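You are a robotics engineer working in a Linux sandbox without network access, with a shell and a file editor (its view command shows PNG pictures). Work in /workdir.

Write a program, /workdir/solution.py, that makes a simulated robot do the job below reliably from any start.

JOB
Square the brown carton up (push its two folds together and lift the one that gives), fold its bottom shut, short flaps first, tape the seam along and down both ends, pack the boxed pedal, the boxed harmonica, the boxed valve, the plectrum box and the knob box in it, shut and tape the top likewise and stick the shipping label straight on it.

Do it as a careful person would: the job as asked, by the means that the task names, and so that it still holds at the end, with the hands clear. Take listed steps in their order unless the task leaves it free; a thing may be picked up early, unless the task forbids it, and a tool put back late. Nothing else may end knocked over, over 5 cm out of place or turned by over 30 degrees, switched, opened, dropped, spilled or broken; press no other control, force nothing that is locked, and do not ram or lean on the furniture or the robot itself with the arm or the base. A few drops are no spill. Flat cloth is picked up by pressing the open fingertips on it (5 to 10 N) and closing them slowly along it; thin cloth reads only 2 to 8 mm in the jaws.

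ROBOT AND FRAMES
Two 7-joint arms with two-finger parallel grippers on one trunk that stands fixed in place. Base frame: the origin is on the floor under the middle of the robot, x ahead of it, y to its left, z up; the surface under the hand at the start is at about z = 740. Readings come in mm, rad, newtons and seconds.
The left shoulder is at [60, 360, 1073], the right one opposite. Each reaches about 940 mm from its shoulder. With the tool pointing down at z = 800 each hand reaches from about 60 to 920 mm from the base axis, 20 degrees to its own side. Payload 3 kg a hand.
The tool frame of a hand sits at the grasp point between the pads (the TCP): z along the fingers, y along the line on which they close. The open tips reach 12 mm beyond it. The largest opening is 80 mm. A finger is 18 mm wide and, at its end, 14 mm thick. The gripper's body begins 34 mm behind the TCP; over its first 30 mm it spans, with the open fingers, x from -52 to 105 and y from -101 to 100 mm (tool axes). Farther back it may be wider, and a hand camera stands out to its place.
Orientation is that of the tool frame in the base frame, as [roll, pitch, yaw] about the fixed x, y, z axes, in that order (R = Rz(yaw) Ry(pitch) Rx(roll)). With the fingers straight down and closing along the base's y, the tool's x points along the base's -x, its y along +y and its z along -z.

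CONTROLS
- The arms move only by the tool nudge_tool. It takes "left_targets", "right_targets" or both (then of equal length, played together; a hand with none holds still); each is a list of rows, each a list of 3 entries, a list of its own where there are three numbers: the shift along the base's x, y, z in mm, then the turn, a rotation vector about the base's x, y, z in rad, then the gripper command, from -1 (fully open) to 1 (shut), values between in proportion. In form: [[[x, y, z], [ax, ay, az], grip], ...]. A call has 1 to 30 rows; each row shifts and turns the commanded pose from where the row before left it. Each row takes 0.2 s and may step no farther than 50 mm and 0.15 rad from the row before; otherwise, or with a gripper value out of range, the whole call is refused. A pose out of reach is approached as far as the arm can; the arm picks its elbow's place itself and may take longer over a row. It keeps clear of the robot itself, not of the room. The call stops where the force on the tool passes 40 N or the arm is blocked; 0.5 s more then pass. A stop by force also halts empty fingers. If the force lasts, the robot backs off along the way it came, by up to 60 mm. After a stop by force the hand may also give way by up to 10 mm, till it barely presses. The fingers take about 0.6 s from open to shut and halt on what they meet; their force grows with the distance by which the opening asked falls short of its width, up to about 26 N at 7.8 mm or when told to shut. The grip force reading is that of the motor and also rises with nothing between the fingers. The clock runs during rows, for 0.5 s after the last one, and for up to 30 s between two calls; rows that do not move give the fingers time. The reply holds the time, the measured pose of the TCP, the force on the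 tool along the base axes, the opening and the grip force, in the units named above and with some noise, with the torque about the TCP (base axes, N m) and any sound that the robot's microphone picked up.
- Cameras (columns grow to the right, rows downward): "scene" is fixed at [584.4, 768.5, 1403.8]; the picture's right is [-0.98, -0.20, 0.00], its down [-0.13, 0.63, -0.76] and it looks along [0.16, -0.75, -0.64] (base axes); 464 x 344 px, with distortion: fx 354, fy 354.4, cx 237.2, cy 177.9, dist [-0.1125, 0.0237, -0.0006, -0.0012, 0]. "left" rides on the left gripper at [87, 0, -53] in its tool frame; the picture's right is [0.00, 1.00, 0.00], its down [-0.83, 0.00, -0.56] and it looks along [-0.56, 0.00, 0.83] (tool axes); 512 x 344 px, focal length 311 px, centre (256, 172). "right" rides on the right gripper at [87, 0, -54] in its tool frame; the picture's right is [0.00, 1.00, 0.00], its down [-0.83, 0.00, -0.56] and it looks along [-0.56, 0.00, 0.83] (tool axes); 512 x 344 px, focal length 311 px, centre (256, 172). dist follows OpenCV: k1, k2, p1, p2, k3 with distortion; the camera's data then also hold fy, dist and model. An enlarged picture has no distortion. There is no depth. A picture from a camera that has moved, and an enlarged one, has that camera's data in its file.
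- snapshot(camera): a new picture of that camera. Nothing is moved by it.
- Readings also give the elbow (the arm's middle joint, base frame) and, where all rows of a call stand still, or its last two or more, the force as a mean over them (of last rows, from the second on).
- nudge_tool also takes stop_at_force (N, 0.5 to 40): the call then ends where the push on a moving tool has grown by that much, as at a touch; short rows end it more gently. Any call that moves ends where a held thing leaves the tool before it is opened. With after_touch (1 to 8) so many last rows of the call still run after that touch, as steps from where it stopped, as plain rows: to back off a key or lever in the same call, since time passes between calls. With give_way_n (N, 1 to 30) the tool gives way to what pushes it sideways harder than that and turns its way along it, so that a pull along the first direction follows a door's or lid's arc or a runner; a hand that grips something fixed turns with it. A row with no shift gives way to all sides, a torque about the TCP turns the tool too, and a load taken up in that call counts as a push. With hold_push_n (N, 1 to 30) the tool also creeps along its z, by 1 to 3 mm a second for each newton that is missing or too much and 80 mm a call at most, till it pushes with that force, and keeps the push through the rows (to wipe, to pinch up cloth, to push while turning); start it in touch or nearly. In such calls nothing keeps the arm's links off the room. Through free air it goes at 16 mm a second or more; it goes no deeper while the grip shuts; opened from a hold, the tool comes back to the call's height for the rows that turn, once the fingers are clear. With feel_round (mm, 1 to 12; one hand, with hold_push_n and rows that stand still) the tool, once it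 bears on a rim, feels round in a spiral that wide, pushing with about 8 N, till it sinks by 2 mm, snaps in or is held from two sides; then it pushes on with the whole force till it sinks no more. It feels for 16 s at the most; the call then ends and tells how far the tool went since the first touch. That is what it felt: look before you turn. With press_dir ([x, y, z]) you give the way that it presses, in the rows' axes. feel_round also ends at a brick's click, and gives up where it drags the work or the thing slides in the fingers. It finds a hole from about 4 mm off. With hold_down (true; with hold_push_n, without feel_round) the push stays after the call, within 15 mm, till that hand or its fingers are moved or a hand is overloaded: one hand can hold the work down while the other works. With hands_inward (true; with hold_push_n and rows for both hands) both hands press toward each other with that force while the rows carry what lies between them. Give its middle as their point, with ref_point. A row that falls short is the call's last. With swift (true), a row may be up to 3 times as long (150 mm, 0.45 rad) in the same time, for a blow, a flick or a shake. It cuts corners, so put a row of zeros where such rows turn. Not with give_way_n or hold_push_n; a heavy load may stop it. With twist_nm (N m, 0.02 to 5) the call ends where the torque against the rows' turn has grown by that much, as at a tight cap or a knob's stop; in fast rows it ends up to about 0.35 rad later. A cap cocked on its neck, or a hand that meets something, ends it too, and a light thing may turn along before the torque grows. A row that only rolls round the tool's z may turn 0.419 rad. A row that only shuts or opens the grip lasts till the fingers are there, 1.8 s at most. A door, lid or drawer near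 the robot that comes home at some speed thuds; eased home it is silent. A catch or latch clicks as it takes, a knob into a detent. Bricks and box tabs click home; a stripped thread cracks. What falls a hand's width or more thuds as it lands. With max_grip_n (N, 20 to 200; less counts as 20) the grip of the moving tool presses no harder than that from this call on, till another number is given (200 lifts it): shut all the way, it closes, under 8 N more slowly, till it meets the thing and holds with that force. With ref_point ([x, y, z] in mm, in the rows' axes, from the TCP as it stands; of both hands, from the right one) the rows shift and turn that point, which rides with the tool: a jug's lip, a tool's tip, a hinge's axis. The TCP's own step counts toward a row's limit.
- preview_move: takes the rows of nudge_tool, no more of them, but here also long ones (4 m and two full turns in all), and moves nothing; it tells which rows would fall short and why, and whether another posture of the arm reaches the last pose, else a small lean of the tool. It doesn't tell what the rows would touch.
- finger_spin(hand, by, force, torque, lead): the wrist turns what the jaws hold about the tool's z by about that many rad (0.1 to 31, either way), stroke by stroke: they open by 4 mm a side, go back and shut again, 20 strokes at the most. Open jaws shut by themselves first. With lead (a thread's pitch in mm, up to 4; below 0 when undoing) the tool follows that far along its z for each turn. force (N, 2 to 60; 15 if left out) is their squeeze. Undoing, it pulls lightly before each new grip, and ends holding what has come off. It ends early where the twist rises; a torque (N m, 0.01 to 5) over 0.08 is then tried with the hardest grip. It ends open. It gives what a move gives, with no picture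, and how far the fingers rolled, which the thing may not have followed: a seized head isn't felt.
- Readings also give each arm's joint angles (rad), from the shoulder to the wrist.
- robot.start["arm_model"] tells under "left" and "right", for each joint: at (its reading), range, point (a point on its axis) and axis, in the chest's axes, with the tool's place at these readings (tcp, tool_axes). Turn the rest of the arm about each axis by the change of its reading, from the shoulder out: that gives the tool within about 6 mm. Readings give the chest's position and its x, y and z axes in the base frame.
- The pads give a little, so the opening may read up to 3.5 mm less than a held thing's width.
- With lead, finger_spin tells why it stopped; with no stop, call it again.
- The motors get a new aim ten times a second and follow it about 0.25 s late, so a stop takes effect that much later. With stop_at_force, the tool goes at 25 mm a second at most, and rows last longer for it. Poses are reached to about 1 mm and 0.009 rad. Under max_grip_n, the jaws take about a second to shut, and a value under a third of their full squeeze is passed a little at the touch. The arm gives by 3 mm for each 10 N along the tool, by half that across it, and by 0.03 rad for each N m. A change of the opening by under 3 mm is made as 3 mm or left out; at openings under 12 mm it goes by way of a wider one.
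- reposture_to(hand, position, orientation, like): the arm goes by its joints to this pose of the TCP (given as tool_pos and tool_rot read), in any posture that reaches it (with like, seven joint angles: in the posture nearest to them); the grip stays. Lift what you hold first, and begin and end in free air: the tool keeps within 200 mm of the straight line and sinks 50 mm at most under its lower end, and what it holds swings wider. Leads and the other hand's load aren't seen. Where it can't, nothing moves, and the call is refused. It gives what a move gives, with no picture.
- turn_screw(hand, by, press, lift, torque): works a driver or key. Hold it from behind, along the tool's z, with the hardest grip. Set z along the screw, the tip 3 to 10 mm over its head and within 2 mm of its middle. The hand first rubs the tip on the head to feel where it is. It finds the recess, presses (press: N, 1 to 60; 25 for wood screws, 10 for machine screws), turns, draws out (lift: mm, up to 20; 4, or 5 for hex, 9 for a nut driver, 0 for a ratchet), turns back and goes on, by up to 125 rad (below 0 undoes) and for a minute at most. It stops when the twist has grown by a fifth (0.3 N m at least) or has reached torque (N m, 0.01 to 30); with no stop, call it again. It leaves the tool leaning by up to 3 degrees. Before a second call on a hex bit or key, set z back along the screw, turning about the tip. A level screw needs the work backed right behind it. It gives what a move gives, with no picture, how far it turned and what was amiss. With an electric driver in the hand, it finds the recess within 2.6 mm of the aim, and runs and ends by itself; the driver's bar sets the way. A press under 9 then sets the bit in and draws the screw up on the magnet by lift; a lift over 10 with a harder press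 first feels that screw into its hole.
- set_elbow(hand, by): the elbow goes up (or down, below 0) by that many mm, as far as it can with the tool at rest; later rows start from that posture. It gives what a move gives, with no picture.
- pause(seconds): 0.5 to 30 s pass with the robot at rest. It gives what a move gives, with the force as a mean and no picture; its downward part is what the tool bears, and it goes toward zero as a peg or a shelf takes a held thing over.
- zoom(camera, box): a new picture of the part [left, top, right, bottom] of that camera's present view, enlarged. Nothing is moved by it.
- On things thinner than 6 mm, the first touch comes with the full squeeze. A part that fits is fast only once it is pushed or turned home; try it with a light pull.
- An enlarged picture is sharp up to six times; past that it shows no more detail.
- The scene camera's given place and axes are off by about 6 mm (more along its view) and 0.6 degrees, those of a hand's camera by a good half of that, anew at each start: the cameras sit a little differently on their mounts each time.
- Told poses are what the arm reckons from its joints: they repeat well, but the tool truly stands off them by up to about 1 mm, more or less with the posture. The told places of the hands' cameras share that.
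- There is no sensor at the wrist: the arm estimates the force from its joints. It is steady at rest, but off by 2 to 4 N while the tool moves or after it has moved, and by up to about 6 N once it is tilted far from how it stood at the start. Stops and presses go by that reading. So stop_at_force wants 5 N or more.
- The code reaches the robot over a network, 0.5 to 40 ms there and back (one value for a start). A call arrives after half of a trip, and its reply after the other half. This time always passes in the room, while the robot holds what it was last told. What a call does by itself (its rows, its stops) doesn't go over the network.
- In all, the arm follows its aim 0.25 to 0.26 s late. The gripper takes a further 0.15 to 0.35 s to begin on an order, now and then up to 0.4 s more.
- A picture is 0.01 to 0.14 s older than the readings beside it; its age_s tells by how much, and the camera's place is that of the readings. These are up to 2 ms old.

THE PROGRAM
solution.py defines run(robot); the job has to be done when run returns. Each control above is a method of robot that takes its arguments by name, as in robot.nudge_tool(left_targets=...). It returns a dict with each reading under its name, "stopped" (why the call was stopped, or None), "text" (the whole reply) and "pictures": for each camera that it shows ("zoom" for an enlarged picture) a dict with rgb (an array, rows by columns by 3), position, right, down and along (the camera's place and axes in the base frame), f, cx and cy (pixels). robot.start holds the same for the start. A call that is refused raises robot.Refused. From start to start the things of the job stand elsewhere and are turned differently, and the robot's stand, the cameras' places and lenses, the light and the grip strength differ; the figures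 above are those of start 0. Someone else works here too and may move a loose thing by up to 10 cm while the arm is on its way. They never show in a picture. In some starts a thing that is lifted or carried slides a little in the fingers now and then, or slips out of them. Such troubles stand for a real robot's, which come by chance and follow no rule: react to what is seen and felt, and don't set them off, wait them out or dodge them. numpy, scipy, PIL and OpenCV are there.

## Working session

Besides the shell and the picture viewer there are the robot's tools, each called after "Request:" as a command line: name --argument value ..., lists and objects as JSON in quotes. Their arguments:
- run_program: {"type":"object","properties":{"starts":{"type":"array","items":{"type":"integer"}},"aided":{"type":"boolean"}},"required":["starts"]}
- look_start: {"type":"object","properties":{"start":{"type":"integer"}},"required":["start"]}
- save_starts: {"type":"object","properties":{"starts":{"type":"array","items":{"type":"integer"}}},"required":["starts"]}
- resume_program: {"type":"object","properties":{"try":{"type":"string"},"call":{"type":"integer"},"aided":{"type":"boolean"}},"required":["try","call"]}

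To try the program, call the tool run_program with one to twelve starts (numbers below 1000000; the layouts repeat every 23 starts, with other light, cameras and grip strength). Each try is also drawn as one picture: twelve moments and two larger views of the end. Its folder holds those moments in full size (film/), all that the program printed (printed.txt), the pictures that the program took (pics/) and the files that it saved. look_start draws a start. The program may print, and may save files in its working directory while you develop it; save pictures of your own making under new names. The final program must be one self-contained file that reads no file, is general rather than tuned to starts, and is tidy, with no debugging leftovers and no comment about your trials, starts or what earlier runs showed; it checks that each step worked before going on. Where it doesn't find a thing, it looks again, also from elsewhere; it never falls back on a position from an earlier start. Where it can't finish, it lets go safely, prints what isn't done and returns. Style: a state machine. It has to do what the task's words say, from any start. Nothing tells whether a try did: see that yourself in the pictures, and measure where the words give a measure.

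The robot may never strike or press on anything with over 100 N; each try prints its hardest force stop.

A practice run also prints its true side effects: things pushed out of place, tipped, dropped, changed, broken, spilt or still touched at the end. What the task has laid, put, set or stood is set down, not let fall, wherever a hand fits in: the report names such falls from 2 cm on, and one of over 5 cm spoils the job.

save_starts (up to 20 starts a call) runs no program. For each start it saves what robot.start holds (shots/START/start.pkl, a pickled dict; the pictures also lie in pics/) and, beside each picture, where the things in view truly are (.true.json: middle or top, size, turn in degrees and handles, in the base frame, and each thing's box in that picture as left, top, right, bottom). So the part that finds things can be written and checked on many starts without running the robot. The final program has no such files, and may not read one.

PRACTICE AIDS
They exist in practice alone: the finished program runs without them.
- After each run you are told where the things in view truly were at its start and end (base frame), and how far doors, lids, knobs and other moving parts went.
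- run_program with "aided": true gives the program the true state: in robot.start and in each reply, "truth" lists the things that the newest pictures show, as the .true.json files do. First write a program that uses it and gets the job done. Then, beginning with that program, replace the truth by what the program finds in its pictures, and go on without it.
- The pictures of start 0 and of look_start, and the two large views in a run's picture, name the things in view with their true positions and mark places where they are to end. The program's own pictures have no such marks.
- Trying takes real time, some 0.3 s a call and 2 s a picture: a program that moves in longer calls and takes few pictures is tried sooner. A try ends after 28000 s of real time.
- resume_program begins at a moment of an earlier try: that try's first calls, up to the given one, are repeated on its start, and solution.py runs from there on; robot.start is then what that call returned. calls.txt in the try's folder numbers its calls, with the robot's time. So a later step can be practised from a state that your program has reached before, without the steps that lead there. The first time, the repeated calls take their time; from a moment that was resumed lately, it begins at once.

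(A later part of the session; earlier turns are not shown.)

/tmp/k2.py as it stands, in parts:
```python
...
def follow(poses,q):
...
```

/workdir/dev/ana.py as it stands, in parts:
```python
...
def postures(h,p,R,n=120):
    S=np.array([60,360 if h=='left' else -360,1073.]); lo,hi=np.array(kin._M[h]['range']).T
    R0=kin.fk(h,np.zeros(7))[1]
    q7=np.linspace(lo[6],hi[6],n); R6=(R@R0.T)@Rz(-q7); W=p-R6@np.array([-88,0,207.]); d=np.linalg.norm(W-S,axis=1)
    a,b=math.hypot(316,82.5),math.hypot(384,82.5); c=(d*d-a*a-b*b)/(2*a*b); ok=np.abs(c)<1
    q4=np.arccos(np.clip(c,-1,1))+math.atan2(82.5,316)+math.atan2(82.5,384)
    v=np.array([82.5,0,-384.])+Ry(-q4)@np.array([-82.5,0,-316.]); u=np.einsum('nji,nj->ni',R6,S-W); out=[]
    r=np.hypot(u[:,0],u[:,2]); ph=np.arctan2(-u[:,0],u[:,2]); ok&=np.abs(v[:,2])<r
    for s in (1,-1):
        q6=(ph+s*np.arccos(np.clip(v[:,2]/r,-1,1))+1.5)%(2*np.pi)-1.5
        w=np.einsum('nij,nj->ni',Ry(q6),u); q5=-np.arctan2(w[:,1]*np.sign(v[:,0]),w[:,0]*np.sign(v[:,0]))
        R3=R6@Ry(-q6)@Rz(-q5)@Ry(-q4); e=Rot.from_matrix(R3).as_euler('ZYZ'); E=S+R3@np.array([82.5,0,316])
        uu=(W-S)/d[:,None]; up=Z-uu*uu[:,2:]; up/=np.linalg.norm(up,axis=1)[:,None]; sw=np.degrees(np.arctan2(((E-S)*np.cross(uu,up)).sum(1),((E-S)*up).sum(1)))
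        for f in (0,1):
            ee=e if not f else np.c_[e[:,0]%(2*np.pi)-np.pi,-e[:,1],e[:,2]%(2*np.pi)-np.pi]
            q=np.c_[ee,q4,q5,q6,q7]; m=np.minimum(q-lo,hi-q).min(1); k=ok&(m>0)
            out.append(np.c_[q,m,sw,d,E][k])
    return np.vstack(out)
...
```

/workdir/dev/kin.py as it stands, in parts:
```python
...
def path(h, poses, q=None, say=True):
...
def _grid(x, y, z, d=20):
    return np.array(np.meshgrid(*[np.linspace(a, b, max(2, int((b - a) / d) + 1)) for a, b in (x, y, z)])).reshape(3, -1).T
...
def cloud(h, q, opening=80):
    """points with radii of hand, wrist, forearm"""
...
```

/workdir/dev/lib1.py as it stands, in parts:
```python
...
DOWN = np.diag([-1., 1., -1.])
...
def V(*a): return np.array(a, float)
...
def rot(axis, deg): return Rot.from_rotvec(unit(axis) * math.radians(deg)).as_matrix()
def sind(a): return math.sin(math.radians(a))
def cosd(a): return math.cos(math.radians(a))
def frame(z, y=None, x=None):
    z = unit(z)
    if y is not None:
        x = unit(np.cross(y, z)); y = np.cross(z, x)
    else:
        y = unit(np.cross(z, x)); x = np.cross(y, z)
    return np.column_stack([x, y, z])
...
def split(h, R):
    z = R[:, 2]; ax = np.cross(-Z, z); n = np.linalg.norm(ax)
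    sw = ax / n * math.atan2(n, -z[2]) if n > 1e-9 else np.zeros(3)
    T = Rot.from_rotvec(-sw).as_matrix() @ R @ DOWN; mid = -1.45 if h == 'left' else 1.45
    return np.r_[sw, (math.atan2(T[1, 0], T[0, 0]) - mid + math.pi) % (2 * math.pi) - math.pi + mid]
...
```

View /workdir/tmp/a.png

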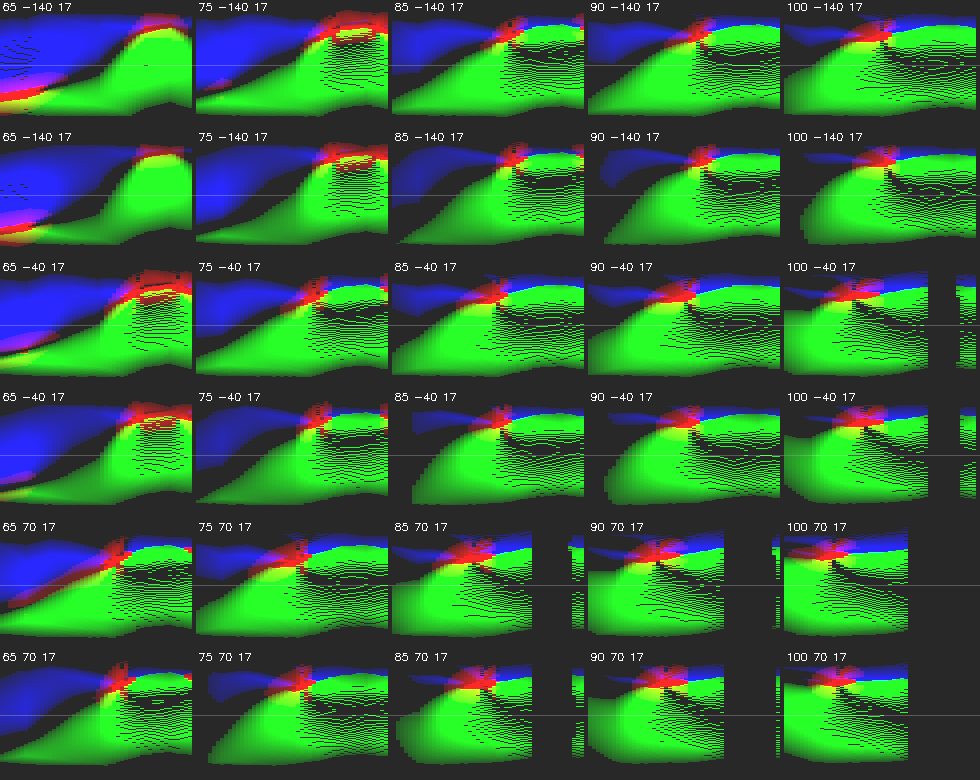

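```bash
cd /workdir; cat > /tmp/k6.py <<'EOF'
import sys,warnings; warnings.simplefilter('ignore'); sys.path.insert(0,'/workdir/dev'); import kin, ana
exec(open('/tmp/k2.py').read().split("if __name__")[0])
for dl in eval(sys.argv[1]):
 G = rot(Y, dl); roller = G@V(-183,-32.3,0)
 for thf in (115,135):
  for psi in (55,60,65,70,80,90):
    T = V(-cosd(psi), sind(psi), 0); xc=556+10+113.5*abs(cosd(psi))+78.5*sind(psi); line=''
    for top in (848,):
      for yc in (-140,-70,0,70):
        c1=V(xc,yc,0)
        def gun(t, z, th):
            R = rot(Z, -psi) @ rot(Y, th - 90) @ frame(Y, x=Z) @ G.T
            return c1 + t * T + (z+top) * Z - R @ roller, R
        o=ana.postures('right',*gun(-120,-50,thf),300); o=o[((o[:,4]<0)&(o[:,5]>0)|(o[:,5]<0))&(abs(o[:,0])<2)&(o[:,8]>-20)]
        if not len(o): line+=' | none                  '; continue
        x=o[np.argmax(o[:,7])]
        f=follow([gun(-120,10,thf),gun(-100,10,90),gun(60,10,90),gun(122,10,37),gun(120,-60,37),gun(128,-70,60)],x[:7])
        line+=' | %.2f s%3.0f q6%4.1f>e%-2.0f %.2f'%(x[7],x[8],x[5],max(v[0] for v in f),min(v[1] for v in f))
    print(dl,thf,psi,line,flush=True)
EOF
(python3 /tmp/k6.py "(17,)" > /tmp/o1 &  python3 /tmp/k6.py "(24,32)" > /tmp/o2; wait); cat /tmp/o1 /tmp/o2
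```

```text
17 115 55  | 0.29 s 73 q6-0.0>e49 0.00 | 0.47 s 67 q6-0.0>e41 0.00 | 0.49 s 65 q6-0.0>e0  0.00 | 0.51 s 61 q6-0.0>e0  0.00
17 115 60  | 0.47 s 68 q6-0.0>e45 0.00 | 0.51 s 65 q6-0.0>e0  0.00 | 0.40 s 64 q6-0.0>e0  0.00 | 0.18 s 79 q6 0.1>e0  0.21
17 115 65  | 0.51 s 66 q6-0.0>e0  0.00 | 0.20 s 79 q6 0.0>e0  0.15 | 0.13 s 84 q6 0.2>e0  0.18 | 0.08 s 87 q6 0.3>e0  0.16
17 115 70  | 0.18 s 81 q6 0.0>e0  0.14 | 0.11 s 86 q6 0.2>e0  0.16 | 0.05 s 90 q6 0.3>e0  0.12 | 0.00 s 94 q6 0.5>e0  0.06
17 115 80  | 0.04 s 92 q6 0.4>e0  0.10 | none                   | none                   | none                  
17 115 90  | none                   | none                   | none                   | 0.09 s  9 q6 0.8>e178 0.07
17 135 55  | none                   | none                   | 0.02 s 88 q6 0.0>e23 0.00 | 0.25 s 78 q6-0.0>e17 0.00
17 135 60  | none                   | 0.22 s 80 q6-0.0>e34 0.00 | 0.28 s 77 q6-0.0>e25 0.00 | 0.30 s 75 q6-0.0>e12 0.00
17 135 65  | 0.24 s 80 q6-0.0>e38 0.00 | 0.26 s 80 q6-0.0>e0  0.00 | 0.28 s 77 q6-0.0>e0  0.00 | 0.13 s 77 q6-0.4>e18 0.00
17 135 70  | 0.26 s 80 q6-0.0>e0  0.00 | 0.25 s 79 q6-0.0>e0  0.00 | 0.07 s 78 q6-0.5>e25 0.00 | none                  
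17 135 80  | 0.03 s 80 q6-0.5>e31 0.00 | none                   | none                   | none                  
17 135 90  | none                   | none                   | none                   | none                  
24 115 55  | 0.17 s 81 q6 0.2>e26 0.00 | 0.28 s 73 q6 0.0>e14 0.00 | 0.57 s 56 q6-0.0>e14 0.00 | 0.56 s 52 q6-0.0>e6  0.00
24 115 60  | 0.44 s 61 q6-0.0>e30 0.00 | 0.56 s 57 q6-0.0>e19 0.00 | 0.57 s 52 q6-0.0>e0  0.00 | 0.57 s 47 q6-0.0>e26 0.00
24 115 65  | 0.53 s 60 q6-0.0>e23 0.00 | 0.57 s 54 q6-0.0>e0  0.00 | 0.37 s 67 q6 0.0>e0  0.41 | 0.33 s 71 q6 0.2>e0  0.41
24 115 70  | 0.58 s 55 q6-0.0>e0  0.00 | 0.34 s 71 q6 0.1>e0  0.38 | 0.27 s 77 q6 0.2>e0  0.35 | 0.23 s 79 q6 0.4>e0  0.30
24 115 80  | 0.24 s 80 q6 0.3>e0  0.31 | 0.17 s 85 q6 0.5>e0  0.23 | 0.12 s 88 q6 0.6>e0  0.17 | 0.08 s 88 q6 0.7>e0  0.15
24 115 90  | 0.10 s 90 q6 0.6>e0  0.16 | 0.04 s 94 q6 0.8>e0  0.07 | 0.03 s 68 q6 0.8>e0  0.11 | 0.12 s 39 q6 0.8>e262 0.00
24 135 55  | 0.02 s 90 q6 0.4>e26 0.00 | 0.06 s 87 q6 0.3>e14 0.00 | 0.09 s 84 q6 0.2>e0  0.00 | 0.12 s 81 q6 0.1>e0  0.00
24 135 60  | 0.07 s 87 q6 0.3>e19 0.00 | 0.11 s 83 q6 0.1>e3  0.00 | 0.15 s 80 q6-0.0>e0  0.00 | 0.38 s 69 q6-0.0>e26 0.00
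24 135 65  | 0.12 s 83 q6 0.1>e6  0.00 | 0.37 s 72 q6-0.0>e16 0.00 | 0.40 s 70 q6-0.0>e12 0.00 | 0.43 s 66 q6-0.0>e45 0.00
24 135 70  | 0.38 s 72 q6-0.0>e19 0.00 | 0.40 s 71 q6-0.0>e4  0.00 | 0.41 s 69 q6-0.0>e29 0.00 | 0.10 s 82 q6 0.1>e0  0.17
24 135 80  | 0.36 s 72 q6-0.0>e11 0.00 | 0.07 s 87 q6 0.1>e0  0.13 | none                   | none                  
24 135 90  | 0.00 s 93 q6 0.3>e0  0.06 | none                   | none                   | none                  
32 115 55  | 0.23 s 79 q6 0.4>e2  0.00 | 0.32 s 72 q6 0.2>e0  0.00 | 0.40 s 65 q6 0.1>e0  0.21 | 0.48 s 57 q6 0.0>e0  0.26
32 115 60  | 0.34 s 71 q6 0.2>e0  0.00 | 0.46 s 63 q6 0.1>e0  0.00 | 0.53 s 55 q6-0.0>e0  0.19 | 0.55 s 41 q6-0.0>e41 0.00
32 115 65  | 0.48 s 62 q6 0.0>e0  0.00 | 0.57 s 46 q6-0.0>e6  0.00 | 0.56 s 41 q6-0.0>e29 0.00 | 0.57 s 34 q6-0.0>e59 0.00
32 115 70  | 0.55 s 48 q6-0.0>e3  0.00 | 0.57 s 42 q6-0.0>e21 0.00 | 0.56 s 56 q6 0.1>e0  0.53 | 0.52 s 59 q6 0.2>e0  0.49
32 115 80  | 0.50 s 64 q6 0.1>e0  0.59 | 0.42 s 70 q6 0.3>e0  0.49 | 0.36 s 74 q6 0.5>e0  0.43 | 0.33 s 77 q6 0.6>e192 0.00
32 115 90  | 0.33 s 77 q6 0.5>e0  0.39 | 0.27 s 81 q6 0.7>e0  0.32 | 0.24 s 76 q6 0.8>e53 0.12 | 0.26 s 57 q6 0.7>e238 0.00
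32 135 55  | 0.06 s 87 q6 0.6>e2  0.00 | 0.11 s 84 q6 0.5>e0  0.00 | 0.14 s 81 q6 0.3>e0  0.00 | 0.17 s 78 q6 0.2>e0  0.18
32 135 60  | 0.11 s 83 q6 0.4>e0  0.00 | 0.17 s 80 q6 0.3>e0  0.00 | 0.21 s 76 q6 0.2>e0  0.00 | 0.25 s 73 q6 0.1>e0  0.10
32 135 65  | 0.17 s 80 q6 0.3>e0  0.00 | 0.23 s 76 q6 0.1>e0  0.00 | 0.29 s 72 q6-0.0>e0  0.00 | 0.48 s 61 q6-0.0>e59 0.00
32 135 70  | 0.25 s 76 q6 0.1>e0  0.00 | 0.32 s 72 q6-0.0>e0  0.00 | 0.53 s 63 q6-0.0>e45 0.00 | 0.57 s 58 q6-0.0>e76 0.00
32 135 80  | 0.56 s 63 q6-0.0>e27 0.00 | 0.44 s 62 q6-0.0>e48 0.00 | 0.21 s 78 q6 0.1>e0  0.28 | 0.15 s 83 q6 0.3>e181 0.04
32 135 90  | 0.21 s 80 q6 0.1>e0  0.28 | 0.12 s 87 q6 0.3>e0  0.18 | 0.05 s 92 q6 0.5>e52 0.10 | none                  
```

```bash
cd /workdir; cat > /tmp/k7.py <<'EOF'
import sys,warnings; warnings.simplefilter('ignore'); sys.path.insert(0,'/workdir/dev'); import kin, ana
exec(open('/tmp/k2.py').read().split("if __name__")[0])
for dl,hg in eval(sys.argv[1]):
 G = rot(Y, dl); roller = G@V(-hg,-32.3,0)
 for thf in (130,):
  for psi in (30,40,50,60,70):
    T = V(-cosd(psi), sind(psi), 0); xc=556+10+113.5*abs(cosd(psi))+78.5*sind(psi); line=''
    for top in (848,918):
      for yc in (-140,-40,60):
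        c1=V(xc,yc,0)
        def gun(t, z, th):
            R = rot(Z, -psi) @ rot(Y, th - 90) @ frame(Y, x=Z) @ G.T
            return c1 + t * T + (z+top) * Z - R @ roller, R
        RG=rot(Y,-dl)@DOWN
        f=follow([(V(700,-307,770),RG),(V(700,-307,1070),RG),gun(-150,40,100),gun(-120,-50,thf),gun(-120,10,thf),gun(-100,10,90),gun(60,10,90),gun(122,10,37),gun(120,-60,37),gun(128,-70,60)],kin.q0('right'))[2:]
        line+=' | e%-3.0f %.2f j%.1f S%.0f'%(max(v[0] for v in f),min(v[1] for v in f),max(v[3] for v in f[1:]),max(v[2] for v in f))+('+' if f[-2][4][4]>0 else '-')
    print(dl,hg,psi,line,flush=True)
EOF
(python3 /tmp/k7.py "((30,183),(38,210))" > /tmp/o1 &  python3 /tmp/k7.py "((45,215),(52,215))" > /tmp/o2; wait); cat /tmp/o1 /tmp/o2
```

```text
30 183 30  | e72  0.00 j1.2 S719+ | e36  0.00 j1.0 S719+ | e41  0.00 j0.5 S719+ | e36  0.00 j1.1 S719+ | e40  0.00 j1.0 S718+ | e47  0.00 j0.5 S718+
30 183 40  | e2   0.00 j1.1 S712+ | e0   0.00 j0.7 S706+ | e5   0.00 j0.5 S712+ | e7   0.00 j0.8 S709+ | e18  0.00 j0.6 S703+ | e27  0.00 j0.3 S702+
30 183 50  | e0   0.00 j1.1 S662+ | e0   0.00 j0.5 S656+ | e0   0.00 j0.4 S700+ | e0   0.00 j1.0 S658+ | e0   0.00 j0.6 S651+ | e0   0.00 j0.9 S701+
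30 183 60  | e0   0.00 j0.7 S608+ | e0   0.00 j0.5 S679+ | e32  0.00 j0.3 S713+ | e0   0.00 j0.8 S602+ | e0   0.00 j0.5 S680+ | e253 0.00 j0.6 S622+
30 183 70  | e0   0.00 j0.4 S658+ | e26  0.00 j0.4 S694+ | e67  0.00 j0.4 S711+ | e0   0.00 j0.6 S658+ | e29  0.00 j0.3 S688+ | e68  0.00 j0.5 S707+
38 210 30  | e84  0.00 j1.2 S719+ | e57  0.00 j0.7 S719+ | e66  0.00 j0.4 S718+ | e64  0.00 j1.2 S719+ | e66  0.00 j0.6 S718+ | e80  0.00 j0.4 S719+
38 210 40  | e29  0.00 j0.7 S716+ | e36  0.00 j0.6 S712+ | e50  0.00 j0.4 S711+ | e44  0.00 j0.6 S712+ | e51  0.00 j0.5 S707+ | e65  0.00 j0.5 S705+
38 210 50  | e0   0.00 j0.6 S686+ | e0   0.00 j0.6 S676+ | e193 0.00 j0.5 S680+ | e28  0.00 j0.5 S686+ | e63  0.00 j0.4 S674+ | e202 0.00 j0.5 S672+
38 210 60  | e0   0.06 j0.6 S628+ | e232 0.00 j0.7 S643+ | e338 0.00 j0.5 S622+ | e32  0.00 j0.8 S629+ | e198 0.00 j0.5 S618+ | e334 0.00 j0.6 S623+
38 210 70  | e19  0.00 j0.7 S663+ | e331 0.00 j0.5 S685+ | e89  0.00 j1.4 S706+ | e168 0.00 j0.7 S565+ | e309 0.00 j0.5 S581+ | e418 0.00 j0.6 S616+
45 215 30  | e77  0.00 j0.5 S719+ | e73  0.00 j0.5 S719+ | e85  0.00 j0.4 S719+ | e79  0.00 j1.7 S719+ | e120 0.00 j0.4 S719+ | e133 0.00 j0.4 S719+
45 215 40  | e45  0.00 j0.4 S716+ | e55  0.00 j0.4 S713+ | e114 0.00 j0.4 S711+ | e63  0.00 j0.4 S713+ | e69  0.00 j0.5 S708+ | e112 0.00 j0.4 S704+
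45 215 50  | e31  0.00 j0.4 S700+ | e106 0.00 j0.4 S688+ | e222 0.00 j0.6 S685+ | e36  0.00 j0.5 S693+ | e86  0.00 j0.5 S681+ | e169 0.00 j0.5 S676+
45 215 60  | e142 0.00 j0.5 S645+ | e263 0.00 j0.5 S632+ | e372 0.00 j0.6 S632+ | e86  0.00 j0.6 S645+ | e249 0.00 j0.6 S630+ | e383 0.00 j0.6 S626+
45 215 70  | e231 0.00 j1.0 S652+ | e336 0.00 j1.1 S679+ | e486 0.00 j1.4 S700+ | e170 0.00 j0.6 S582+ | e367 0.00 j0.5 S582+ | e486 0.00 j0.6 S626+
52 215 30  | e80  0.00 j0.5 S719+ | e83  0.00 j0.4 S719+ | e95  0.00 j0.4 S719+ | e178 0.00 j0.3 S719+ | e149 0.00 j0.3 S719+ | e121 0.00 j0.5 S719+
52 215 40  | e60  0.00 j0.4 S717+ | e70  0.00 j0.4 S714+ | e187 0.00 j0.6 S711+ | e75  0.00 j0.4 S714+ | e88  0.00 j0.5 S710+ | e106 0.00 j0.4 S709+
52 215 50  | e81  0.00 j0.5 S705+ | e182 0.00 j0.5 S694+ | e314 0.00 j0.5 S689+ | e54  0.00 j0.4 S699+ | e75  0.00 j0.6 S688+ | e230 0.00 j0.6 S678+
52 215 60  | e151 0.00 j0.3 S662+ | e267 0.00 j0.5 S646+ | e431 0.00 j0.6 S641+ | e113 0.00 j0.6 S658+ | e238 0.00 j0.5 S639+ | e269 0.00 j0.4 S632+
52 215 70  | e284 0.00 j0.6 S595+ | e372 0.00 j0.5 S578+ | e507 0.00 j0.9 S695+ | e149 0.00 j0.4 S595+ | e329 0.00 j0.5 S578+ | e505 0.00 j0.6 S607+
```

```bash
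cd /workdir
cat > /tmp/k8.py <<'EOF'
import sys,warnings; warnings.simplefilter('ignore'); sys.path.insert(0,'/workdir/dev'); import kin, ana
from scipy.spatial import cKDTree
exec(open('/tmp/k2.py').read().split("if __name__")[0])
dl=22; G = rot(Y, dl); roller = G@V(-180,-32.3,0)
GUN=np.vstack([kin._grid((165,295),(23,45),(-16,16),20),kin._grid((-12,50),(-12,30),(-27,27),20)]+[V(105+55*cosd(a),58+55*sind(a),m)[None] for a in range(0,360,24) for m in (-27,0,27)])
def rcloud(q):
    P,r=kin.cloud('right',q,22); p,R=kin.fk('right',q)[:2]
    return np.vstack([P,(GUN@G.T+roller)@R.T+p]),np.r_[r,np.zeros(len(GUN))]
rng=np.random.default_rng(1)
for psi in eval(sys.argv[1]):
  T = V(-cosd(psi), sind(psi), 0); M=V(sind(psi),cosd(psi),0); xc=556+10+113.5*abs(cosd(psi))+78.5*sind(psi)
  for yc in (-90,30):
    for top in (848,918):
        c1=V(xc,yc,top)
        def gun(t, z, th):
            R = rot(Z, -psi) @ rot(Y, th - 90) @ frame(Y, x=Z) @ G.T
            return c1 + t * T + z * Z - R @ roller, R
        o=ana.postures('right',*gun(-120,-50,102),300); o=o[(o[:,4]<0)&(o[:,5]>0)&(abs(o[:,0])<2)&(o[:,8]>-20)]
        if not len(o): print(psi,yc,top,'none'); continue
        x=o[np.argmax(np.minimum(o[:,7],o[:,5]+.1))]
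        f=follow([gun(-120,10,100),gun(-50,10,90),gun(30,10,60),gun(70,10,25),gun(122,10,22),gun(120,-25,22),gun(120,-60,22),gun(124,-65,40),gun(128,-70,58)],x[:7])
        C=[rcloud(v[4]) for v in f[3:]]; P=np.vstack([c[0] for c in C]); r=np.concatenate([c[1] for c in C])
        trees=[(cKDTree(P[r==v]),v) for v in np.unique(r)]
        best=[]
        for i in range(260):
            t=rng.uniform(-50,90); m=rng.uniform(35,62); tl=rng.uniform(0,40); az=rng.uniform(-120,150); yaw=rng.choice([0,-45,-90,45,90,135,180])
            w=M*cosd(az)+T*sind(az); R=rot(np.cross(Z,w),tl)@rot(Z,yaw)@frame(-Z,x=M)
            p=c1+t*T+m*M+13*Z; o=ana.postures('left',p,R,30); o=o[(o[:,7]>.2)&(o[:,9]<700)&(abs(o[:,0])<2)&(abs(o[:,8])<100)]
            for y in o[::2]:
                Q,rq=kin.cloud('left',y[:7],0)
                if (Q[:,2]-rq).min()<top-3: continue
                best.append((min((tr.query(Q)[0]-rq-v).min() for tr,v in trees),t,m,tl,az,yaw,y[8],y[9]))
        best.sort(reverse=True)
        print(psi,yc,top,'R: m%.2f q6 %.2f e%.0f m%.2f S%.0f'%(x[7],x[5],max(v[0] for v in f),min(v[1] for v in f),max(v[2] for v in f)),' ; '.join('gap%.0f t%.0f m%.0f tilt%.0f az%.0f yaw%.0f sw%.0f S%.0f'%b for b in best[:2]),flush=True)
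EOF
(python3 /tmp/k8.py "(55,62)" > /tmp/o1 &  python3 /tmp/k8.py "(70,80)" > /tmp/o2; wait); cat /tmp/o1 /tmp/o2
```

```text
55 -90 848 R: m0.18 q6 0.12 e0 m0.00 S585 gap407 t89 m42 tilt10 az-100 yaw180 sw75 S666 ; gap406 t-6 m62 tilt21 az129 yaw-45 sw59 S667
55 -90 918 R: m0.27 q6 0.19 e0 m0.22 S577 gap417 t14 m40 tilt20 az133 yaw-45 sw59 S644 ; gap406 t50 m44 tilt9 az138 yaw45 sw62 S646
55 30 848 R: m0.24 q6 0.13 e0 m0.15 S616 gap249 t17 m36 tilt1 az34 yaw90 sw81 S645 ; gap248 t-4 m43 tilt12 az143 yaw135 sw72 S632
55 30 918 R: m0.30 q6 0.22 e0 m0.28 S604 gap244 t7 m37 tilt6 az126 yaw135 sw74 S636 ; gap242 t61 m36 tilt26 az-96 yaw-90 sw60 S680
62 -90 848 R: m0.25 q6 0.15 e0 m0.15 S573 gap399 t8 m45 tilt26 az147 yaw-45 sw44 S638 ; gap381 t8 m45 tilt26 az147 yaw-45 sw28 S631
62 -90 918 R: m0.31 q6 0.23 e0 m0.31 S560 gap396 t-15 m42 tilt28 az140 yaw-45 sw46 S646 ; gap385 t52 m37 tilt16 az147 yaw180 sw73 S625
62 30 848 R: m0.32 q6 0.25 e0 m0.30 S628 gap235 t-9 m39 tilt4 az-74 yaw135 sw81 S678 ; gap231 t9 m56 tilt9 az-105 yaw-45 sw74 S677
62 30 918 R: m0.40 q6 0.29 e0 m0.38 S617 gap233 t-33 m45 tilt10 az140 yaw-45 sw55 S653 ; gap229 t-23 m43 tilt10 az148 yaw90 sw58 S646
70 -90 848 R: m0.27 q6 0.33 e0 m0.30 S573 gap384 t-23 m49 tilt18 az138 yaw-45 sw64 S677 ; gap369 t26 m47 tilt5 az141 yaw-90 sw57 S675
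70 -90 918 R: m0.42 q6 0.32 e0 m0.44 S563 gap367 t57 m42 tilt10 az-117 yaw-45 sw79 S684 ; gap362 t14 m40 tilt20 az133 yaw-45 sw36 S634
70 30 848 R: m0.19 q6 0.55 e0 m0.26 S668 gap219 t-10 m39 tilt5 az-79 yaw90 sw45 S668 ; gap214 t-23 m41 tilt1 az-109 yaw-45 sw37 S665
70 30 918 R: m0.37 q6 0.53 e0 m0.40 S658 gap221 t61 m36 tilt26 az-96 yaw-90 sw53 S663 ; gap221 t61 m36 tilt26 az-96 yaw-90 sw53 S663
80 -90 848 R: m0.13 q6 0.66 e0 m0.20 S621 gap348 t8 m45 tilt26 az147 yaw-45 sw31 S623 ; gap347 t12 m49 tilt17 az138 yaw-45 sw38 S646
80 -90 918 R: m0.32 q6 0.64 e0 m0.37 S611 gap378 t-41 m52 tilt37 az132 yaw-45 sw85 S641 ; gap341 t-15 m42 tilt28 az140 yaw-45 sw34 S629
80 30 848 R: m0.11 q6 0.73 e0 m0.20 S716 gap216 t-45 m43 tilt1 az-46 yaw135 sw53 S671 ; gap215 t-34 m41 tilt4 az-67 yaw135 sw58 S674
80 30 918 R: m0.30 q6 0.67 e0 m0.38 S707 gap200 t-7 m36 tilt6 az-78 yaw135 sw50 S658 ; gap199 t-37 m56 tilt12 az-115 yaw-90 sw80 S687
```

```bash
cd /workdir; python3 - <<'EOF'
import sys; sys.path.insert(0,'dev'); import kin, numpy as np
np.set_printoptions(precision=2,suppress=True)
p,R,ax,pt=kin.fk('left',np.zeros(7)); print(p,R,ax,pt,kin._M['left']['range'],sep='\n')
EOF
```

```text
[ -28.    360.07 1979.88]
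[[ 1. -0. -0.]
 [ 0.  1.  0.]
 [ 0. -0.  1.]]
[[ 0.  0. -1.]
 [ 0.  1.  0.]
 [ 0. -0. -1.]
 [ 0.  1. -0.]
 [ 0. -0. -1.]
 [-0.  1. -0.]
 [ 0. -0. -1.]]
[[  60.    360.   1073.  ]
 [  60.    360.   1073.  ]
 [  60.01  359.98 1389.02]
 [ 142.49  360.   1388.96]
 [  59.96  360.07 1772.94]
 [  59.96  360.07 1772.94]
 [ -28.04  359.98 1879.88]]
[[-2.86234, 2.86234], [-1.72788, 1.72788], [-2.86234, 2.86234], [0.10472, 3.03687], [-2.86234, 2.86234], [-0.57596, 3.12414], [-3.64774, 2.07694]]
```

```bash
cd /workdir; python3 - <<'EOF'
s=open('dev/ana.py').read()
s=s.replace("q7=np.linspace(lo[6],hi[6],n);","sg=np.array([-1,1,-1,1,-1,1,-1.]) if h=='left' else np.ones(7); q7=sg[6]*np.linspace(lo[6],hi[6],n);")
s=s.replace("q=np.c_[ee,q4,q5,q6,q7];","q=np.c_[ee,q4,q5,q6,q7]*sg;")
open('dev/ana.py','w').write(s)
EOF
(python3 /tmp/k8.py "(48,55)" > /tmp/o1 &  python3 /tmp/k8.py "(62,72)" > /tmp/o2; wait); cat /tmp/o1 /tmp/o2
```

```text
48 -90 848 R: m0.23 q6 0.11 e28 m0.00 S589 gap-13 t63 m61 tilt6 az10 yaw90 sw-69 S664 ; gap-18 t78 m49 tilt12 az-73 yaw45 sw-2 S678
48 -90 918 R: m0.30 q6 0.20 e28 m0.00 S589 gap12 t58 m59 tilt13 az28 yaw0 sw-76 S661 ; gap3 t81 m58 tilt8 az-7 yaw90 sw-70 S660
48 30 848 R: m0.24 q6 0.05 e0 m0.10 S624 gap11 t37 m52 tilt17 az4 yaw0 sw-17 S645 ; gap9 t81 m58 tilt10 az-19 yaw-45 sw-47 S618
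48 30 918 R: m0.29 q6 0.17 e0 m0.24 S619 gap8 t70 m62 tilt23 az-8 yaw180 sw-75 S659 ; gap8 t84 m59 tilt21 az19 yaw180 sw-45 S603
55 -90 848 R: m0.18 q6 0.12 e0 m0.00 S585 gap1 t77 m40 tilt18 az22 yaw45 sw-65 S649 ; gap-3 t60 m44 tilt16 az10 yaw0 sw-71 S677
55 -90 918 R: m0.27 q6 0.19 e0 m0.22 S577 gap1 t84 m51 tilt24 az10 yaw0 sw-80 S671 ; gap-4 t83 m57 tilt11 az28 yaw-45 sw-54 S647
55 30 848 R: m0.24 q6 0.13 e0 m0.15 S616 gap4 t34 m47 tilt11 az-73 yaw45 sw-4 S662 ; gap4 t59 m55 tilt11 az-24 yaw45 sw-39 S644
55 30 918 R: m0.30 q6 0.22 e0 m0.28 S604 gap-1 t73 m55 tilt27 az2 yaw0 sw-64 S660 ; gap-4 t78 m36 tilt25 az12 yaw180 sw-60 S627
62 -90 848 R: m0.25 q6 0.15 e0 m0.15 S573 gap-18 t78 m49 tilt12 az-73 yaw45 sw-5 S686 ; gap-19 t89 m42 tilt10 az-100 yaw180 sw-59 S666
62 -90 918 R: m0.31 q6 0.23 e0 m0.31 S560 gap-21 t81 m58 tilt8 az-7 yaw90 sw-19 S669 ; gap-27 t87 m51 tilt16 az-111 yaw45 sw5 S675
62 30 848 R: m0.32 q6 0.25 e0 m0.30 S628 gap-3 t44 m43 tilt8 az7 yaw180 sw7 S630 ; gap-3 t9 m53 tilt4 az22 yaw180 sw-4 S649
62 30 918 R: m0.40 q6 0.29 e0 m0.38 S617 gap-12 t82 m43 tilt18 az-17 yaw135 sw7 S648 ; gap-12 t40 m45 tilt7 az-28 yaw90 sw-3 S644
72 -90 848 R: m0.24 q6 0.40 e0 m0.30 S583 gap-19 t85 m61 tilt8 az-63 yaw90 sw-5 S677 ; gap-20 t58 m49 tilt5 az-19 yaw90 sw-8 S676
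72 -90 918 R: m0.42 q6 0.37 e0 m0.46 S573 gap-29 t83 m49 tilt11 az-114 yaw-45 sw-15 S664 ; gap-34 t84 m51 tilt24 az10 yaw0 sw-2 S698
72 30 848 R: m0.16 q6 0.63 e0 m0.22 S677 gap1 t61 m54 tilt14 az-21 yaw90 sw-6 S660 ; gap0 t59 m55 tilt11 az-24 yaw45 sw-3 S649
72 30 918 R: m0.34 q6 0.60 e0 m0.40 S668 gap-15 t77 m52 tilt6 az-14 yaw-45 sw-3 S622 ; gap-17 t77 m53 tilt10 az-35 yaw180 sw-3 S639
```

```bash
cd /workdir; python3 - <<'EOF'
s=open('/tmp/k8.py').read()
a=s.index("rng=np")
s=s[:a]+'''
from scipy.optimize import minimize
rng=np.random.default_rng(1)
for psi in eval(sys.argv[1]):
  T = V(-cosd(psi), sind(psi), 0); M=V(sind(psi),cosd(psi),0); xc=556+8+113.5*abs(cosd(psi))+78.5*sind(psi); cases=[]
  for yc in (-80,30):
    for top in (848,918):
        c1=V(xc,yc,top)
        def gun(t, z, th):
            R = rot(Z, -psi) @ rot(Y, th - 90) @ frame(Y, x=Z) @ G.T
            return c1 + t * T + z * Z - R @ roller, R
        o=ana.postures('right',*gun(-120,-50,102),300); o=o[(o[:,4]<0)&(o[:,5]>0)&(abs(o[:,0])<2)&(o[:,8]>-20)]
        x=o[np.argmax(np.minimum(o[:,7],o[:,5]+.1))]
        f=follow([gun(-120,10,100),gun(-50,10,90),gun(30,10,45),gun(70,10,22),gun(122,10,20),gun(120,-25,20),gun(120,-60,20),gun(124,-65,40),gun(128,-70,55)],x[:7])
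        C=[rcloud(v[4]) for v in f[3:]]; P=np.vstack([c[0] for c in C]); r=np.concatenate([c[1] for c in C])
        cases.append((c1,[(cKDTree(P[r==v]),v) for v in np.unique(r)])); print(psi,yc,top,'R: m%.2f q6 %.2f e%.0f m%.2f S%.0f'%(x[7],x[5],max(v[0] for v in f),min(v[1] for v in f),max(v[2] for v in f)))
  def score(v,cs,say=False):
    t,m,tl,az,yaw=v; out=[]
    w=M*cosd(az)+T*sind(az); R=rot(np.cross(Z,w),tl)@frame(-Z,x=w)@rot(Z,yaw)
    for c1,trees in cs:
        p=c1+t*T+m*M+13*Z; o=ana.postures('left',p,R,40); o=o[(o[:,7]>.2)&(o[:,9]<695)&(abs(o[:,0])<2)&(o[:,8]<30)&(o[:,8]>-70)&(o[:,5]>.3)]; b=(-99,0,0)
        for y in o[np.linspace(0,len(o)-1,min(3,len(o))).astype(int)]:
            Q,rq=kin.cloud('left',y[:7],0); d=Q-c1; over=(abs(d@T)<118+rq)&(abs(d@M)<82+rq)
            if (Q[over,2]-rq[over]).min()<c1[2]-3 or (Q[:,2]-rq).min()<800: continue
            b=max(b,(min((tr.query(Q)[0]-rq-v).min() for tr,v in trees),y[8],y[9]))
        out.append(b)
        if b[0]<-50 and not say: break
    return out if say else min(b[0] for b in out)
  cand=[(rng.uniform(-20,95),rng.uniform(45,65),rng.uniform(15,80),rng.uniform(-10,70),rng.choice([0,0,-30,30,180])) for i in range(350)]
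  sc=sorted(((score(v,cases),v) for v in cand),reverse=True)
  for s_,v in sc[:4]: print('  ',round(s_),np.round(v),np.round(score(v,cases,True)).tolist(),flush=True)
'''
open('/tmp/k9.py','w').write(s)
EOF
(python3 /tmp/k9.py "(50,56)" > /tmp/o1 &  python3 /tmp/k9.py "(62,70)" > /tmp/o2; wait); cat /tmp/o1 /tmp/o2
```

```text
50 -80 848 R: m0.20 q6 0.11 e0 m0.00 S590
50 -80 918 R: m0.29 q6 0.18 e0 m0.19 S586
50 30 848 R: m0.22 q6 0.08 e0 m0.07 S622
50 30 918 R: m0.29 q6 0.18 e0 m0.23 S614
   19 [ 95.  64.  58.  14. 180.] [[19.0, -5.0, 678.0], [19.0, 9.0, 676.0], [19.0, 2.0, 664.0], [19.0, -32.0, 654.0]]
   17 [52. 65. 54. 22.  0.] [[17.0, -21.0, 683.0], [17.0, -10.0, 681.0], [17.0, -34.0, 660.0], [17.0, -26.0, 658.0]]
   16 [ 72.  58.  55.  11. 180.] [[16.0, -46.0, 694.0], [16.0, -12.0, 693.0], [16.0, -18.0, 676.0], [16.0, -30.0, 672.0]]
   16 [ 50.  61.  56.  19. 180.] [[16.0, -12.0, 694.0], [16.0, -27.0, 687.0], [16.0, -30.0, 671.0], [16.0, -21.0, 668.0]]
56 -80 848 R: m0.22 q6 0.10 e0 m0.02 S585
56 -80 918 R: m0.31 q6 0.16 e0 m0.23 S576
56 30 848 R: m0.25 q6 0.15 e0 m0.15 S612
56 30 918 R: m0.33 q6 0.21 e0 m0.28 S601
   10 [ 75.  64.  58.  25. 180.] [[13.0, -22.0, 682.0], [13.0, -34.0, 675.0], [13.0, -34.0, 663.0], [10.0, -26.0, 660.0]]
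   9 [88. 62. 32. 20.  0.] [[9.0, -58.0, 657.0], [9.0, -53.0, 657.0], [9.0, -69.0, 633.0], [9.0, -65.0, 633.0]]
   7 [77. 64. 51. 26.  0.] [[7.0, -57.0, 667.0], [7.0, -66.0, 664.0], [7.0, -34.0, 647.0], [7.0, -27.0, 646.0]]
   7 [ 73.  60.  65.  28. 180.] [[10.0, -65.0, 673.0], [10.0, -56.0, 666.0], [10.0, -54.0, 657.0], [7.0, -29.0, 654.0]]
62 -80 848 R: m0.26 q6 0.16 e0 m0.16 S573
62 -80 918 R: m0.33 q6 0.22 e0 m0.30 S561
62 30 848 R: m0.32 q6 0.26 e0 m0.28 S630
62 30 918 R: m0.40 q6 0.30 e0 m0.37 S619
   -3 [85. 57. 28. 18.  0.] [[1.0, -51.0, 670.0], [-3.0, -69.0, 675.0], [4.0, -14.0, 637.0], [-2.0, -10.0, 641.0]]
   -4 [ 84.  55.  53.  33. 180.] [[3.0, -37.0, 662.0], [1.0, -29.0, 659.0], [3.0, -30.0, 643.0], [-4.0, -39.0, 639.0]]
   -5 [89. 50. 26. 18.  0.] [[1.0, -66.0, 662.0], [-2.0, -63.0, 663.0], [4.0, -13.0, 625.0], [-5.0, -9.0, 628.0]]
   -6 [ 93.  49.  46.  21. 180.] [[3.0, -23.0, 677.0], [0.0, -52.0, 674.0], [3.0, -35.0, 653.0], [-6.0, -29.0, 653.0]]
70 -80 848 R: m0.26 q6 0.35 e0 m0.28 S583
70 -80 918 R: m0.43 q6 0.33 e0 m0.43 S573
70 30 848 R: m0.18 q6 0.56 e0 m0.26 S671
70 30 918 R: m0.36 q6 0.54 e0 m0.39 S660
   -18 [ 90.  60.  18.  21. 180.] [[-9.0, -23.0, 663.0], [-18.0, -21.0, 666.0], [-6.0, -7.0, 628.0], [-9.0, 12.0, 635.0]]
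   -19 [94. 57. 44. 37.  0.] [[-7.0, -53.0, 663.0], [-18.0, -30.0, 662.0], [-11.0, 3.0, 648.0], [-19.0, 14.0, 649.0]]
   -20 [82. 54. 18. -0.  0.] [[-11.0, -15.0, 685.0], [-20.0, -13.0, 689.0], [0.0, -12.0, 646.0], [-9.0, -10.0, 651.0]]
   -20 [87. 63. 25. 16.  0.] [[-6.0, -11.0, 686.0], [-20.0, -7.0, 690.0], [-0.0, -10.0, 654.0], [-9.0, -23.0, 657.0]]
```

```bash
cd /workdir; cat > /tmp/k4.py <<'EOF'
import sys,warnings; warnings.simplefilter('ignore'); sys.path.insert(0,'/workdir/dev'); import kin, ana
exec(open('/workdir/dev/lib1.py').read())
def plot(psi,yc,top,dl):
    G = rot(Y, dl); roller = G@V(-180,-32.3,0)
    T = V(-cosd(psi), sind(psi), 0); xc=556+5+113.5*abs(cosd(psi))+78.5*abs(sind(psi)); c1=V(xc,yc,0)
    def gun(t, z, th):
        R = rot(Z, -psi) @ rot(Y, th - 90) @ frame(Y, x=Z) @ G.T
        return c1 + t * T + (z+top) * Z - R @ roller, R
    K=np.array([(-135,-50,90),(-120,12,90),(-100,10,90),(-20,10,90),(60,10,70),(100,10,45),(122,10,25),(120,-60,25),(128,-70,58),(160,-40,58)],float)
    st=np.vstack([np.linspace(a,b,6,endpoint=False) for a,b in zip(K,K[1:])])
    im=np.zeros((130,len(st)*4+4,3),np.uint8)+40; im[65]=90
    for i,s in enumerate(st):
        o=ana.postures('right',*gun(*s),300)
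        for x in o[np.argsort(o[:,7])]:
            if abs(x[8])>128 or x[9]>705: continue
            k=min(1,.35+x[7]*1.6)
            j=0 if x[5]<0 else 1 if x[4]<0 else 2
            im[int(65+x[8]/2),i*4:i*4+4,(2,1,0)[j]]=255*k
    cv2.putText(im,'%d %d %d'%(psi,yc,top),(2,10),0,.35,(255,255,255)); return im
dl=float(sys.argv[1])
cv2.imwrite('/workdir/tmp/a.png',np.vstack([np.hstack([plot(psi,yc,top,dl) for psi in (-20,-10,-5,0,5,12)]) for yc in (-140,-60,20) for top in (918.5,848)]))
EOF
python3 /tmp/k4.py 17.4
```

```text
(no output)
```

View /workdir/tmp/a.png

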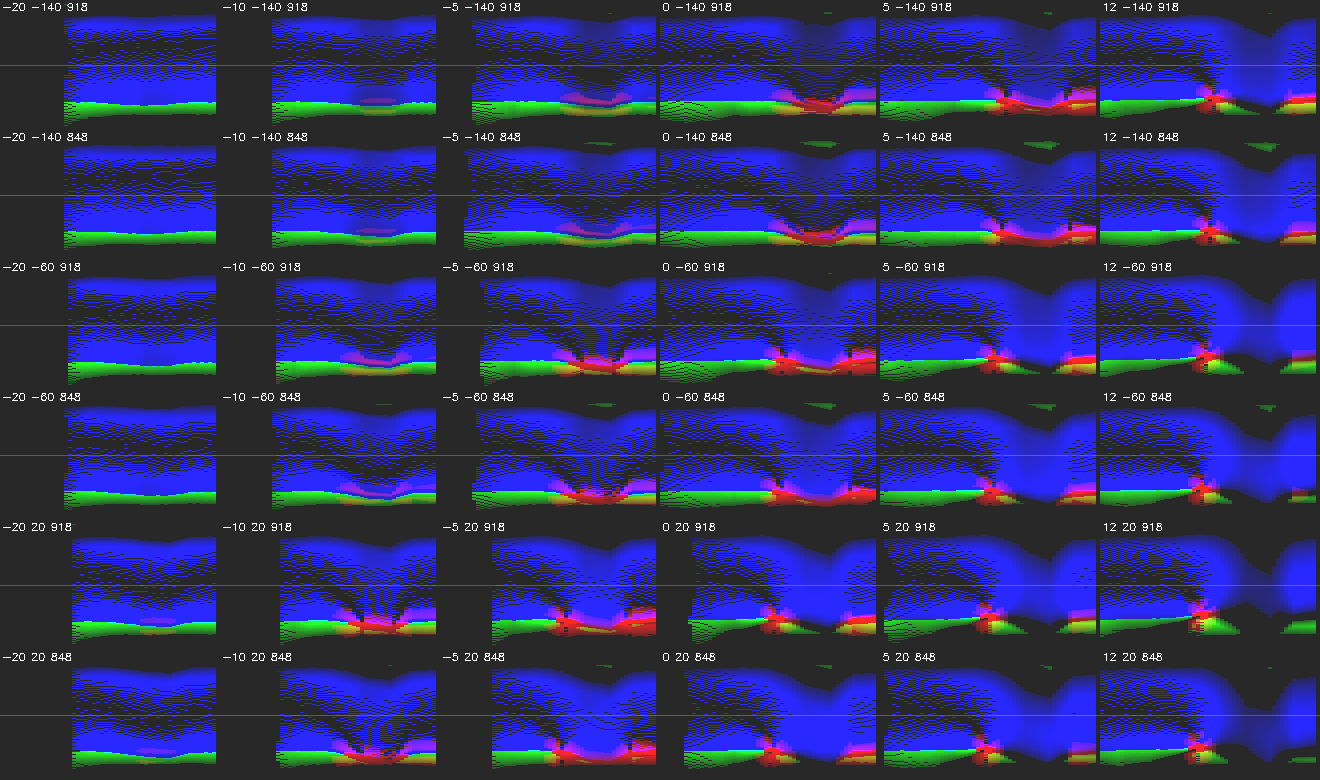

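```bash
cd /workdir; cat > /tmp/k6.py <<'EOF'
import sys,warnings; warnings.simplefilter('ignore'); sys.path.insert(0,'/workdir/dev'); import kin, ana
exec(open('/tmp/k2.py').read().split("if __name__")[0])
for dl,thf,thn in eval(sys.argv[1]):
  G = rot(Y, dl); roller = G@V(-180,-32.3,0)
  for psi in (4,8,12,16):
    T = V(-cosd(psi), sind(psi), 0); xc=556+5+113.5*abs(cosd(psi))+78.5*sind(psi); line=''
    for top in (918,848):
      for yc in (-140,-60,0,50):
        c1=V(xc,yc,0)
        def gun(t, z, th):
            R = rot(Z, -psi) @ rot(Y, th - 90) @ frame(Y, x=Z) @ G.T
            return c1 + t * T + (z+top) * Z - R @ roller, R
        RG=rot(Y,-dl)@DOWN
        f=follow([(V(728,-307,770),RG),(V(728,-307,1070),RG),gun(-100,60,80),gun(-135,20,thf),gun(-133,-50,thf),gun(-120,10,thf),gun(-100,10,90),gun(30,10,80),gun(122,10,thn),gun(120,-60,thn),gun(128,-70,58),gun(160,-40,58)],kin.q0('right'))[3:]
        line+=' |e%-2.0f %.2f %.0f'%(max(v[0] for v in f),min(v[1] for v in f[3:]),max(v[2] for v in f))
    print(dl,thf,thn,psi,line,f[-3][4].round(1),flush=True)
EOF
(python3 /tmp/k6.py "((17,90,25),(17,90,35))" > /tmp/o1 &  python3 /tmp/k6.py "((10,90,25),(23,90,25))" > /tmp/o2; wait); cat /tmp/o1 /tmp/o2
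```

```text
17 90 25 4  |e0  0.12 698 |e0  0.23 703 |e0  0.36 712 |e45 0.29 719 |e0  0.15 692 |e0  0.26 698 |e0  0.37 707 |e0  0.29 718 [ 0.1  0.4  0.6  2.5  2.5  1.1 -1.2]
17 90 25 8  |e0  0.14 689 |e0  0.28 694 |e0  0.25 703 |e0  0.16 713 |e0  0.17 684 |e0  0.29 689 |e0  0.25 699 |e0  0.16 709 [ 0.1  0.4  0.6  2.5  2.7  1.  -1.2]
17 90 25 12  |e0  0.17 680 |e0  0.24 685 |e0  0.12 693 |e0  0.03 704 |e0  0.19 675 |e0  0.24 680 |e0  0.11 689 |e0  0.03 700 [ 0.2  0.4  0.6  2.4  2.8  1.  -1.3]
17 90 25 16  |e0  0.22 670 |e0  0.11 675 |e1  0.00 684 |e32 0.00 694 |e0  0.23 665 |e0  0.10 670 |e0  0.00 679 |e32 0.00 690 [-0.2  0.7  1.   2.3  2.9  0.9 -1.6]
17 90 35 4  |e0  0.20 698 |e0  0.30 703 |e0  0.42 712 |e45 0.40 719 |e0  0.21 692 |e0  0.31 698 |e0  0.43 707 |e0  0.38 718 [ 0.   0.3  0.7  2.5  2.5  0.9 -0.9]
17 90 35 8  |e0  0.21 689 |e0  0.34 694 |e0  0.36 703 |e0  0.26 713 |e0  0.22 684 |e0  0.34 689 |e0  0.34 699 |e0  0.25 709 [ 0.1  0.4  0.7  2.4  2.6  0.9 -1. ]
17 90 35 12  |e0  0.24 680 |e0  0.35 685 |e0  0.22 693 |e0  0.13 704 |e0  0.25 675 |e0  0.34 680 |e0  0.21 689 |e0  0.12 700 [ 0.2  0.4  0.6  2.4  2.7  0.9 -1. ]
17 90 35 16  |e0  0.28 670 |e0  0.22 675 |e0  0.09 684 |e0  0.00 694 |e0  0.28 665 |e0  0.20 670 |e0  0.08 679 |e0  0.00 690 [ 0.3  0.4  0.5  2.3  2.9  0.9 -1. ]
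10 90 25 4  |e0  0.17 695 |e0  0.26 701 |e0  0.36 709 |e0  0.46 719 |e0  0.21 692 |e0  0.29 698 |e0  0.40 707 |e0  0.46 717 [-0.   0.5  0.7  2.5  2.4  1.1 -1.1]
10 90 25 8  |e0  0.17 687 |e0  0.29 691 |e0  0.41 700 |e0  0.33 710 |e0  0.21 684 |e0  0.31 689 |e0  0.42 698 |e0  0.34 708 [ 0.1  0.5  0.6  2.4  2.5  1.1 -1.2]
10 90 25 12  |e0  0.19 677 |e0  0.33 682 |e0  0.29 691 |e0  0.21 701 |e0  0.22 675 |e0  0.35 680 |e0  0.29 689 |e0  0.21 699 [ 0.1  0.5  0.6  2.4  2.6  1.1 -1.2]
10 90 25 16  |e0  0.22 667 |e0  0.28 672 |e0  0.17 681 |e0  0.09 691 |e0  0.25 665 |e0  0.28 670 |e0  0.17 679 |e0  0.09 690 [ 0.2  0.5  0.6  2.3  2.7  1.1 -1.3]
23 90 25 4  |e0  0.10 701 |e0  0.23 706 |e0  0.23 715 |e112 0.14 719 |e0  0.12 694 |e0  0.24 700 |e0  0.23 709 |e11 0.13 719 [ 0.1  0.4  0.7  2.5  2.7  1.  -1.2]
23 90 25 8  |e0  0.13 692 |e0  0.23 698 |e0  0.10 707 |e0  0.00 717 |e0  0.15 685 |e0  0.23 691 |e0  0.09 701 |e0  0.00 711 [ 0.2  0.4  0.6  2.5  2.8  1.  -1.3]
23 90 25 12  |e0  0.17 683 |e0  0.09 688 |e2  0.00 697 |e9  0.00 708 |e0  0.18 676 |e0  0.08 682 |e3  0.00 691 |e9  0.00 702 [-0.5  1.2  1.2  2.4  2.9  0.8 -2.1]
23 90 25 16  |e0  0.15 673 |e3  0.00 678 |e13 0.00 687 |e25 0.00 697 |e0  0.14 667 |e4  0.00 672 |e47 0.00 681 |e65 0.00 692 [-0.6  1.5  1.2  2.3  2.9  0.9 -2.4]
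```

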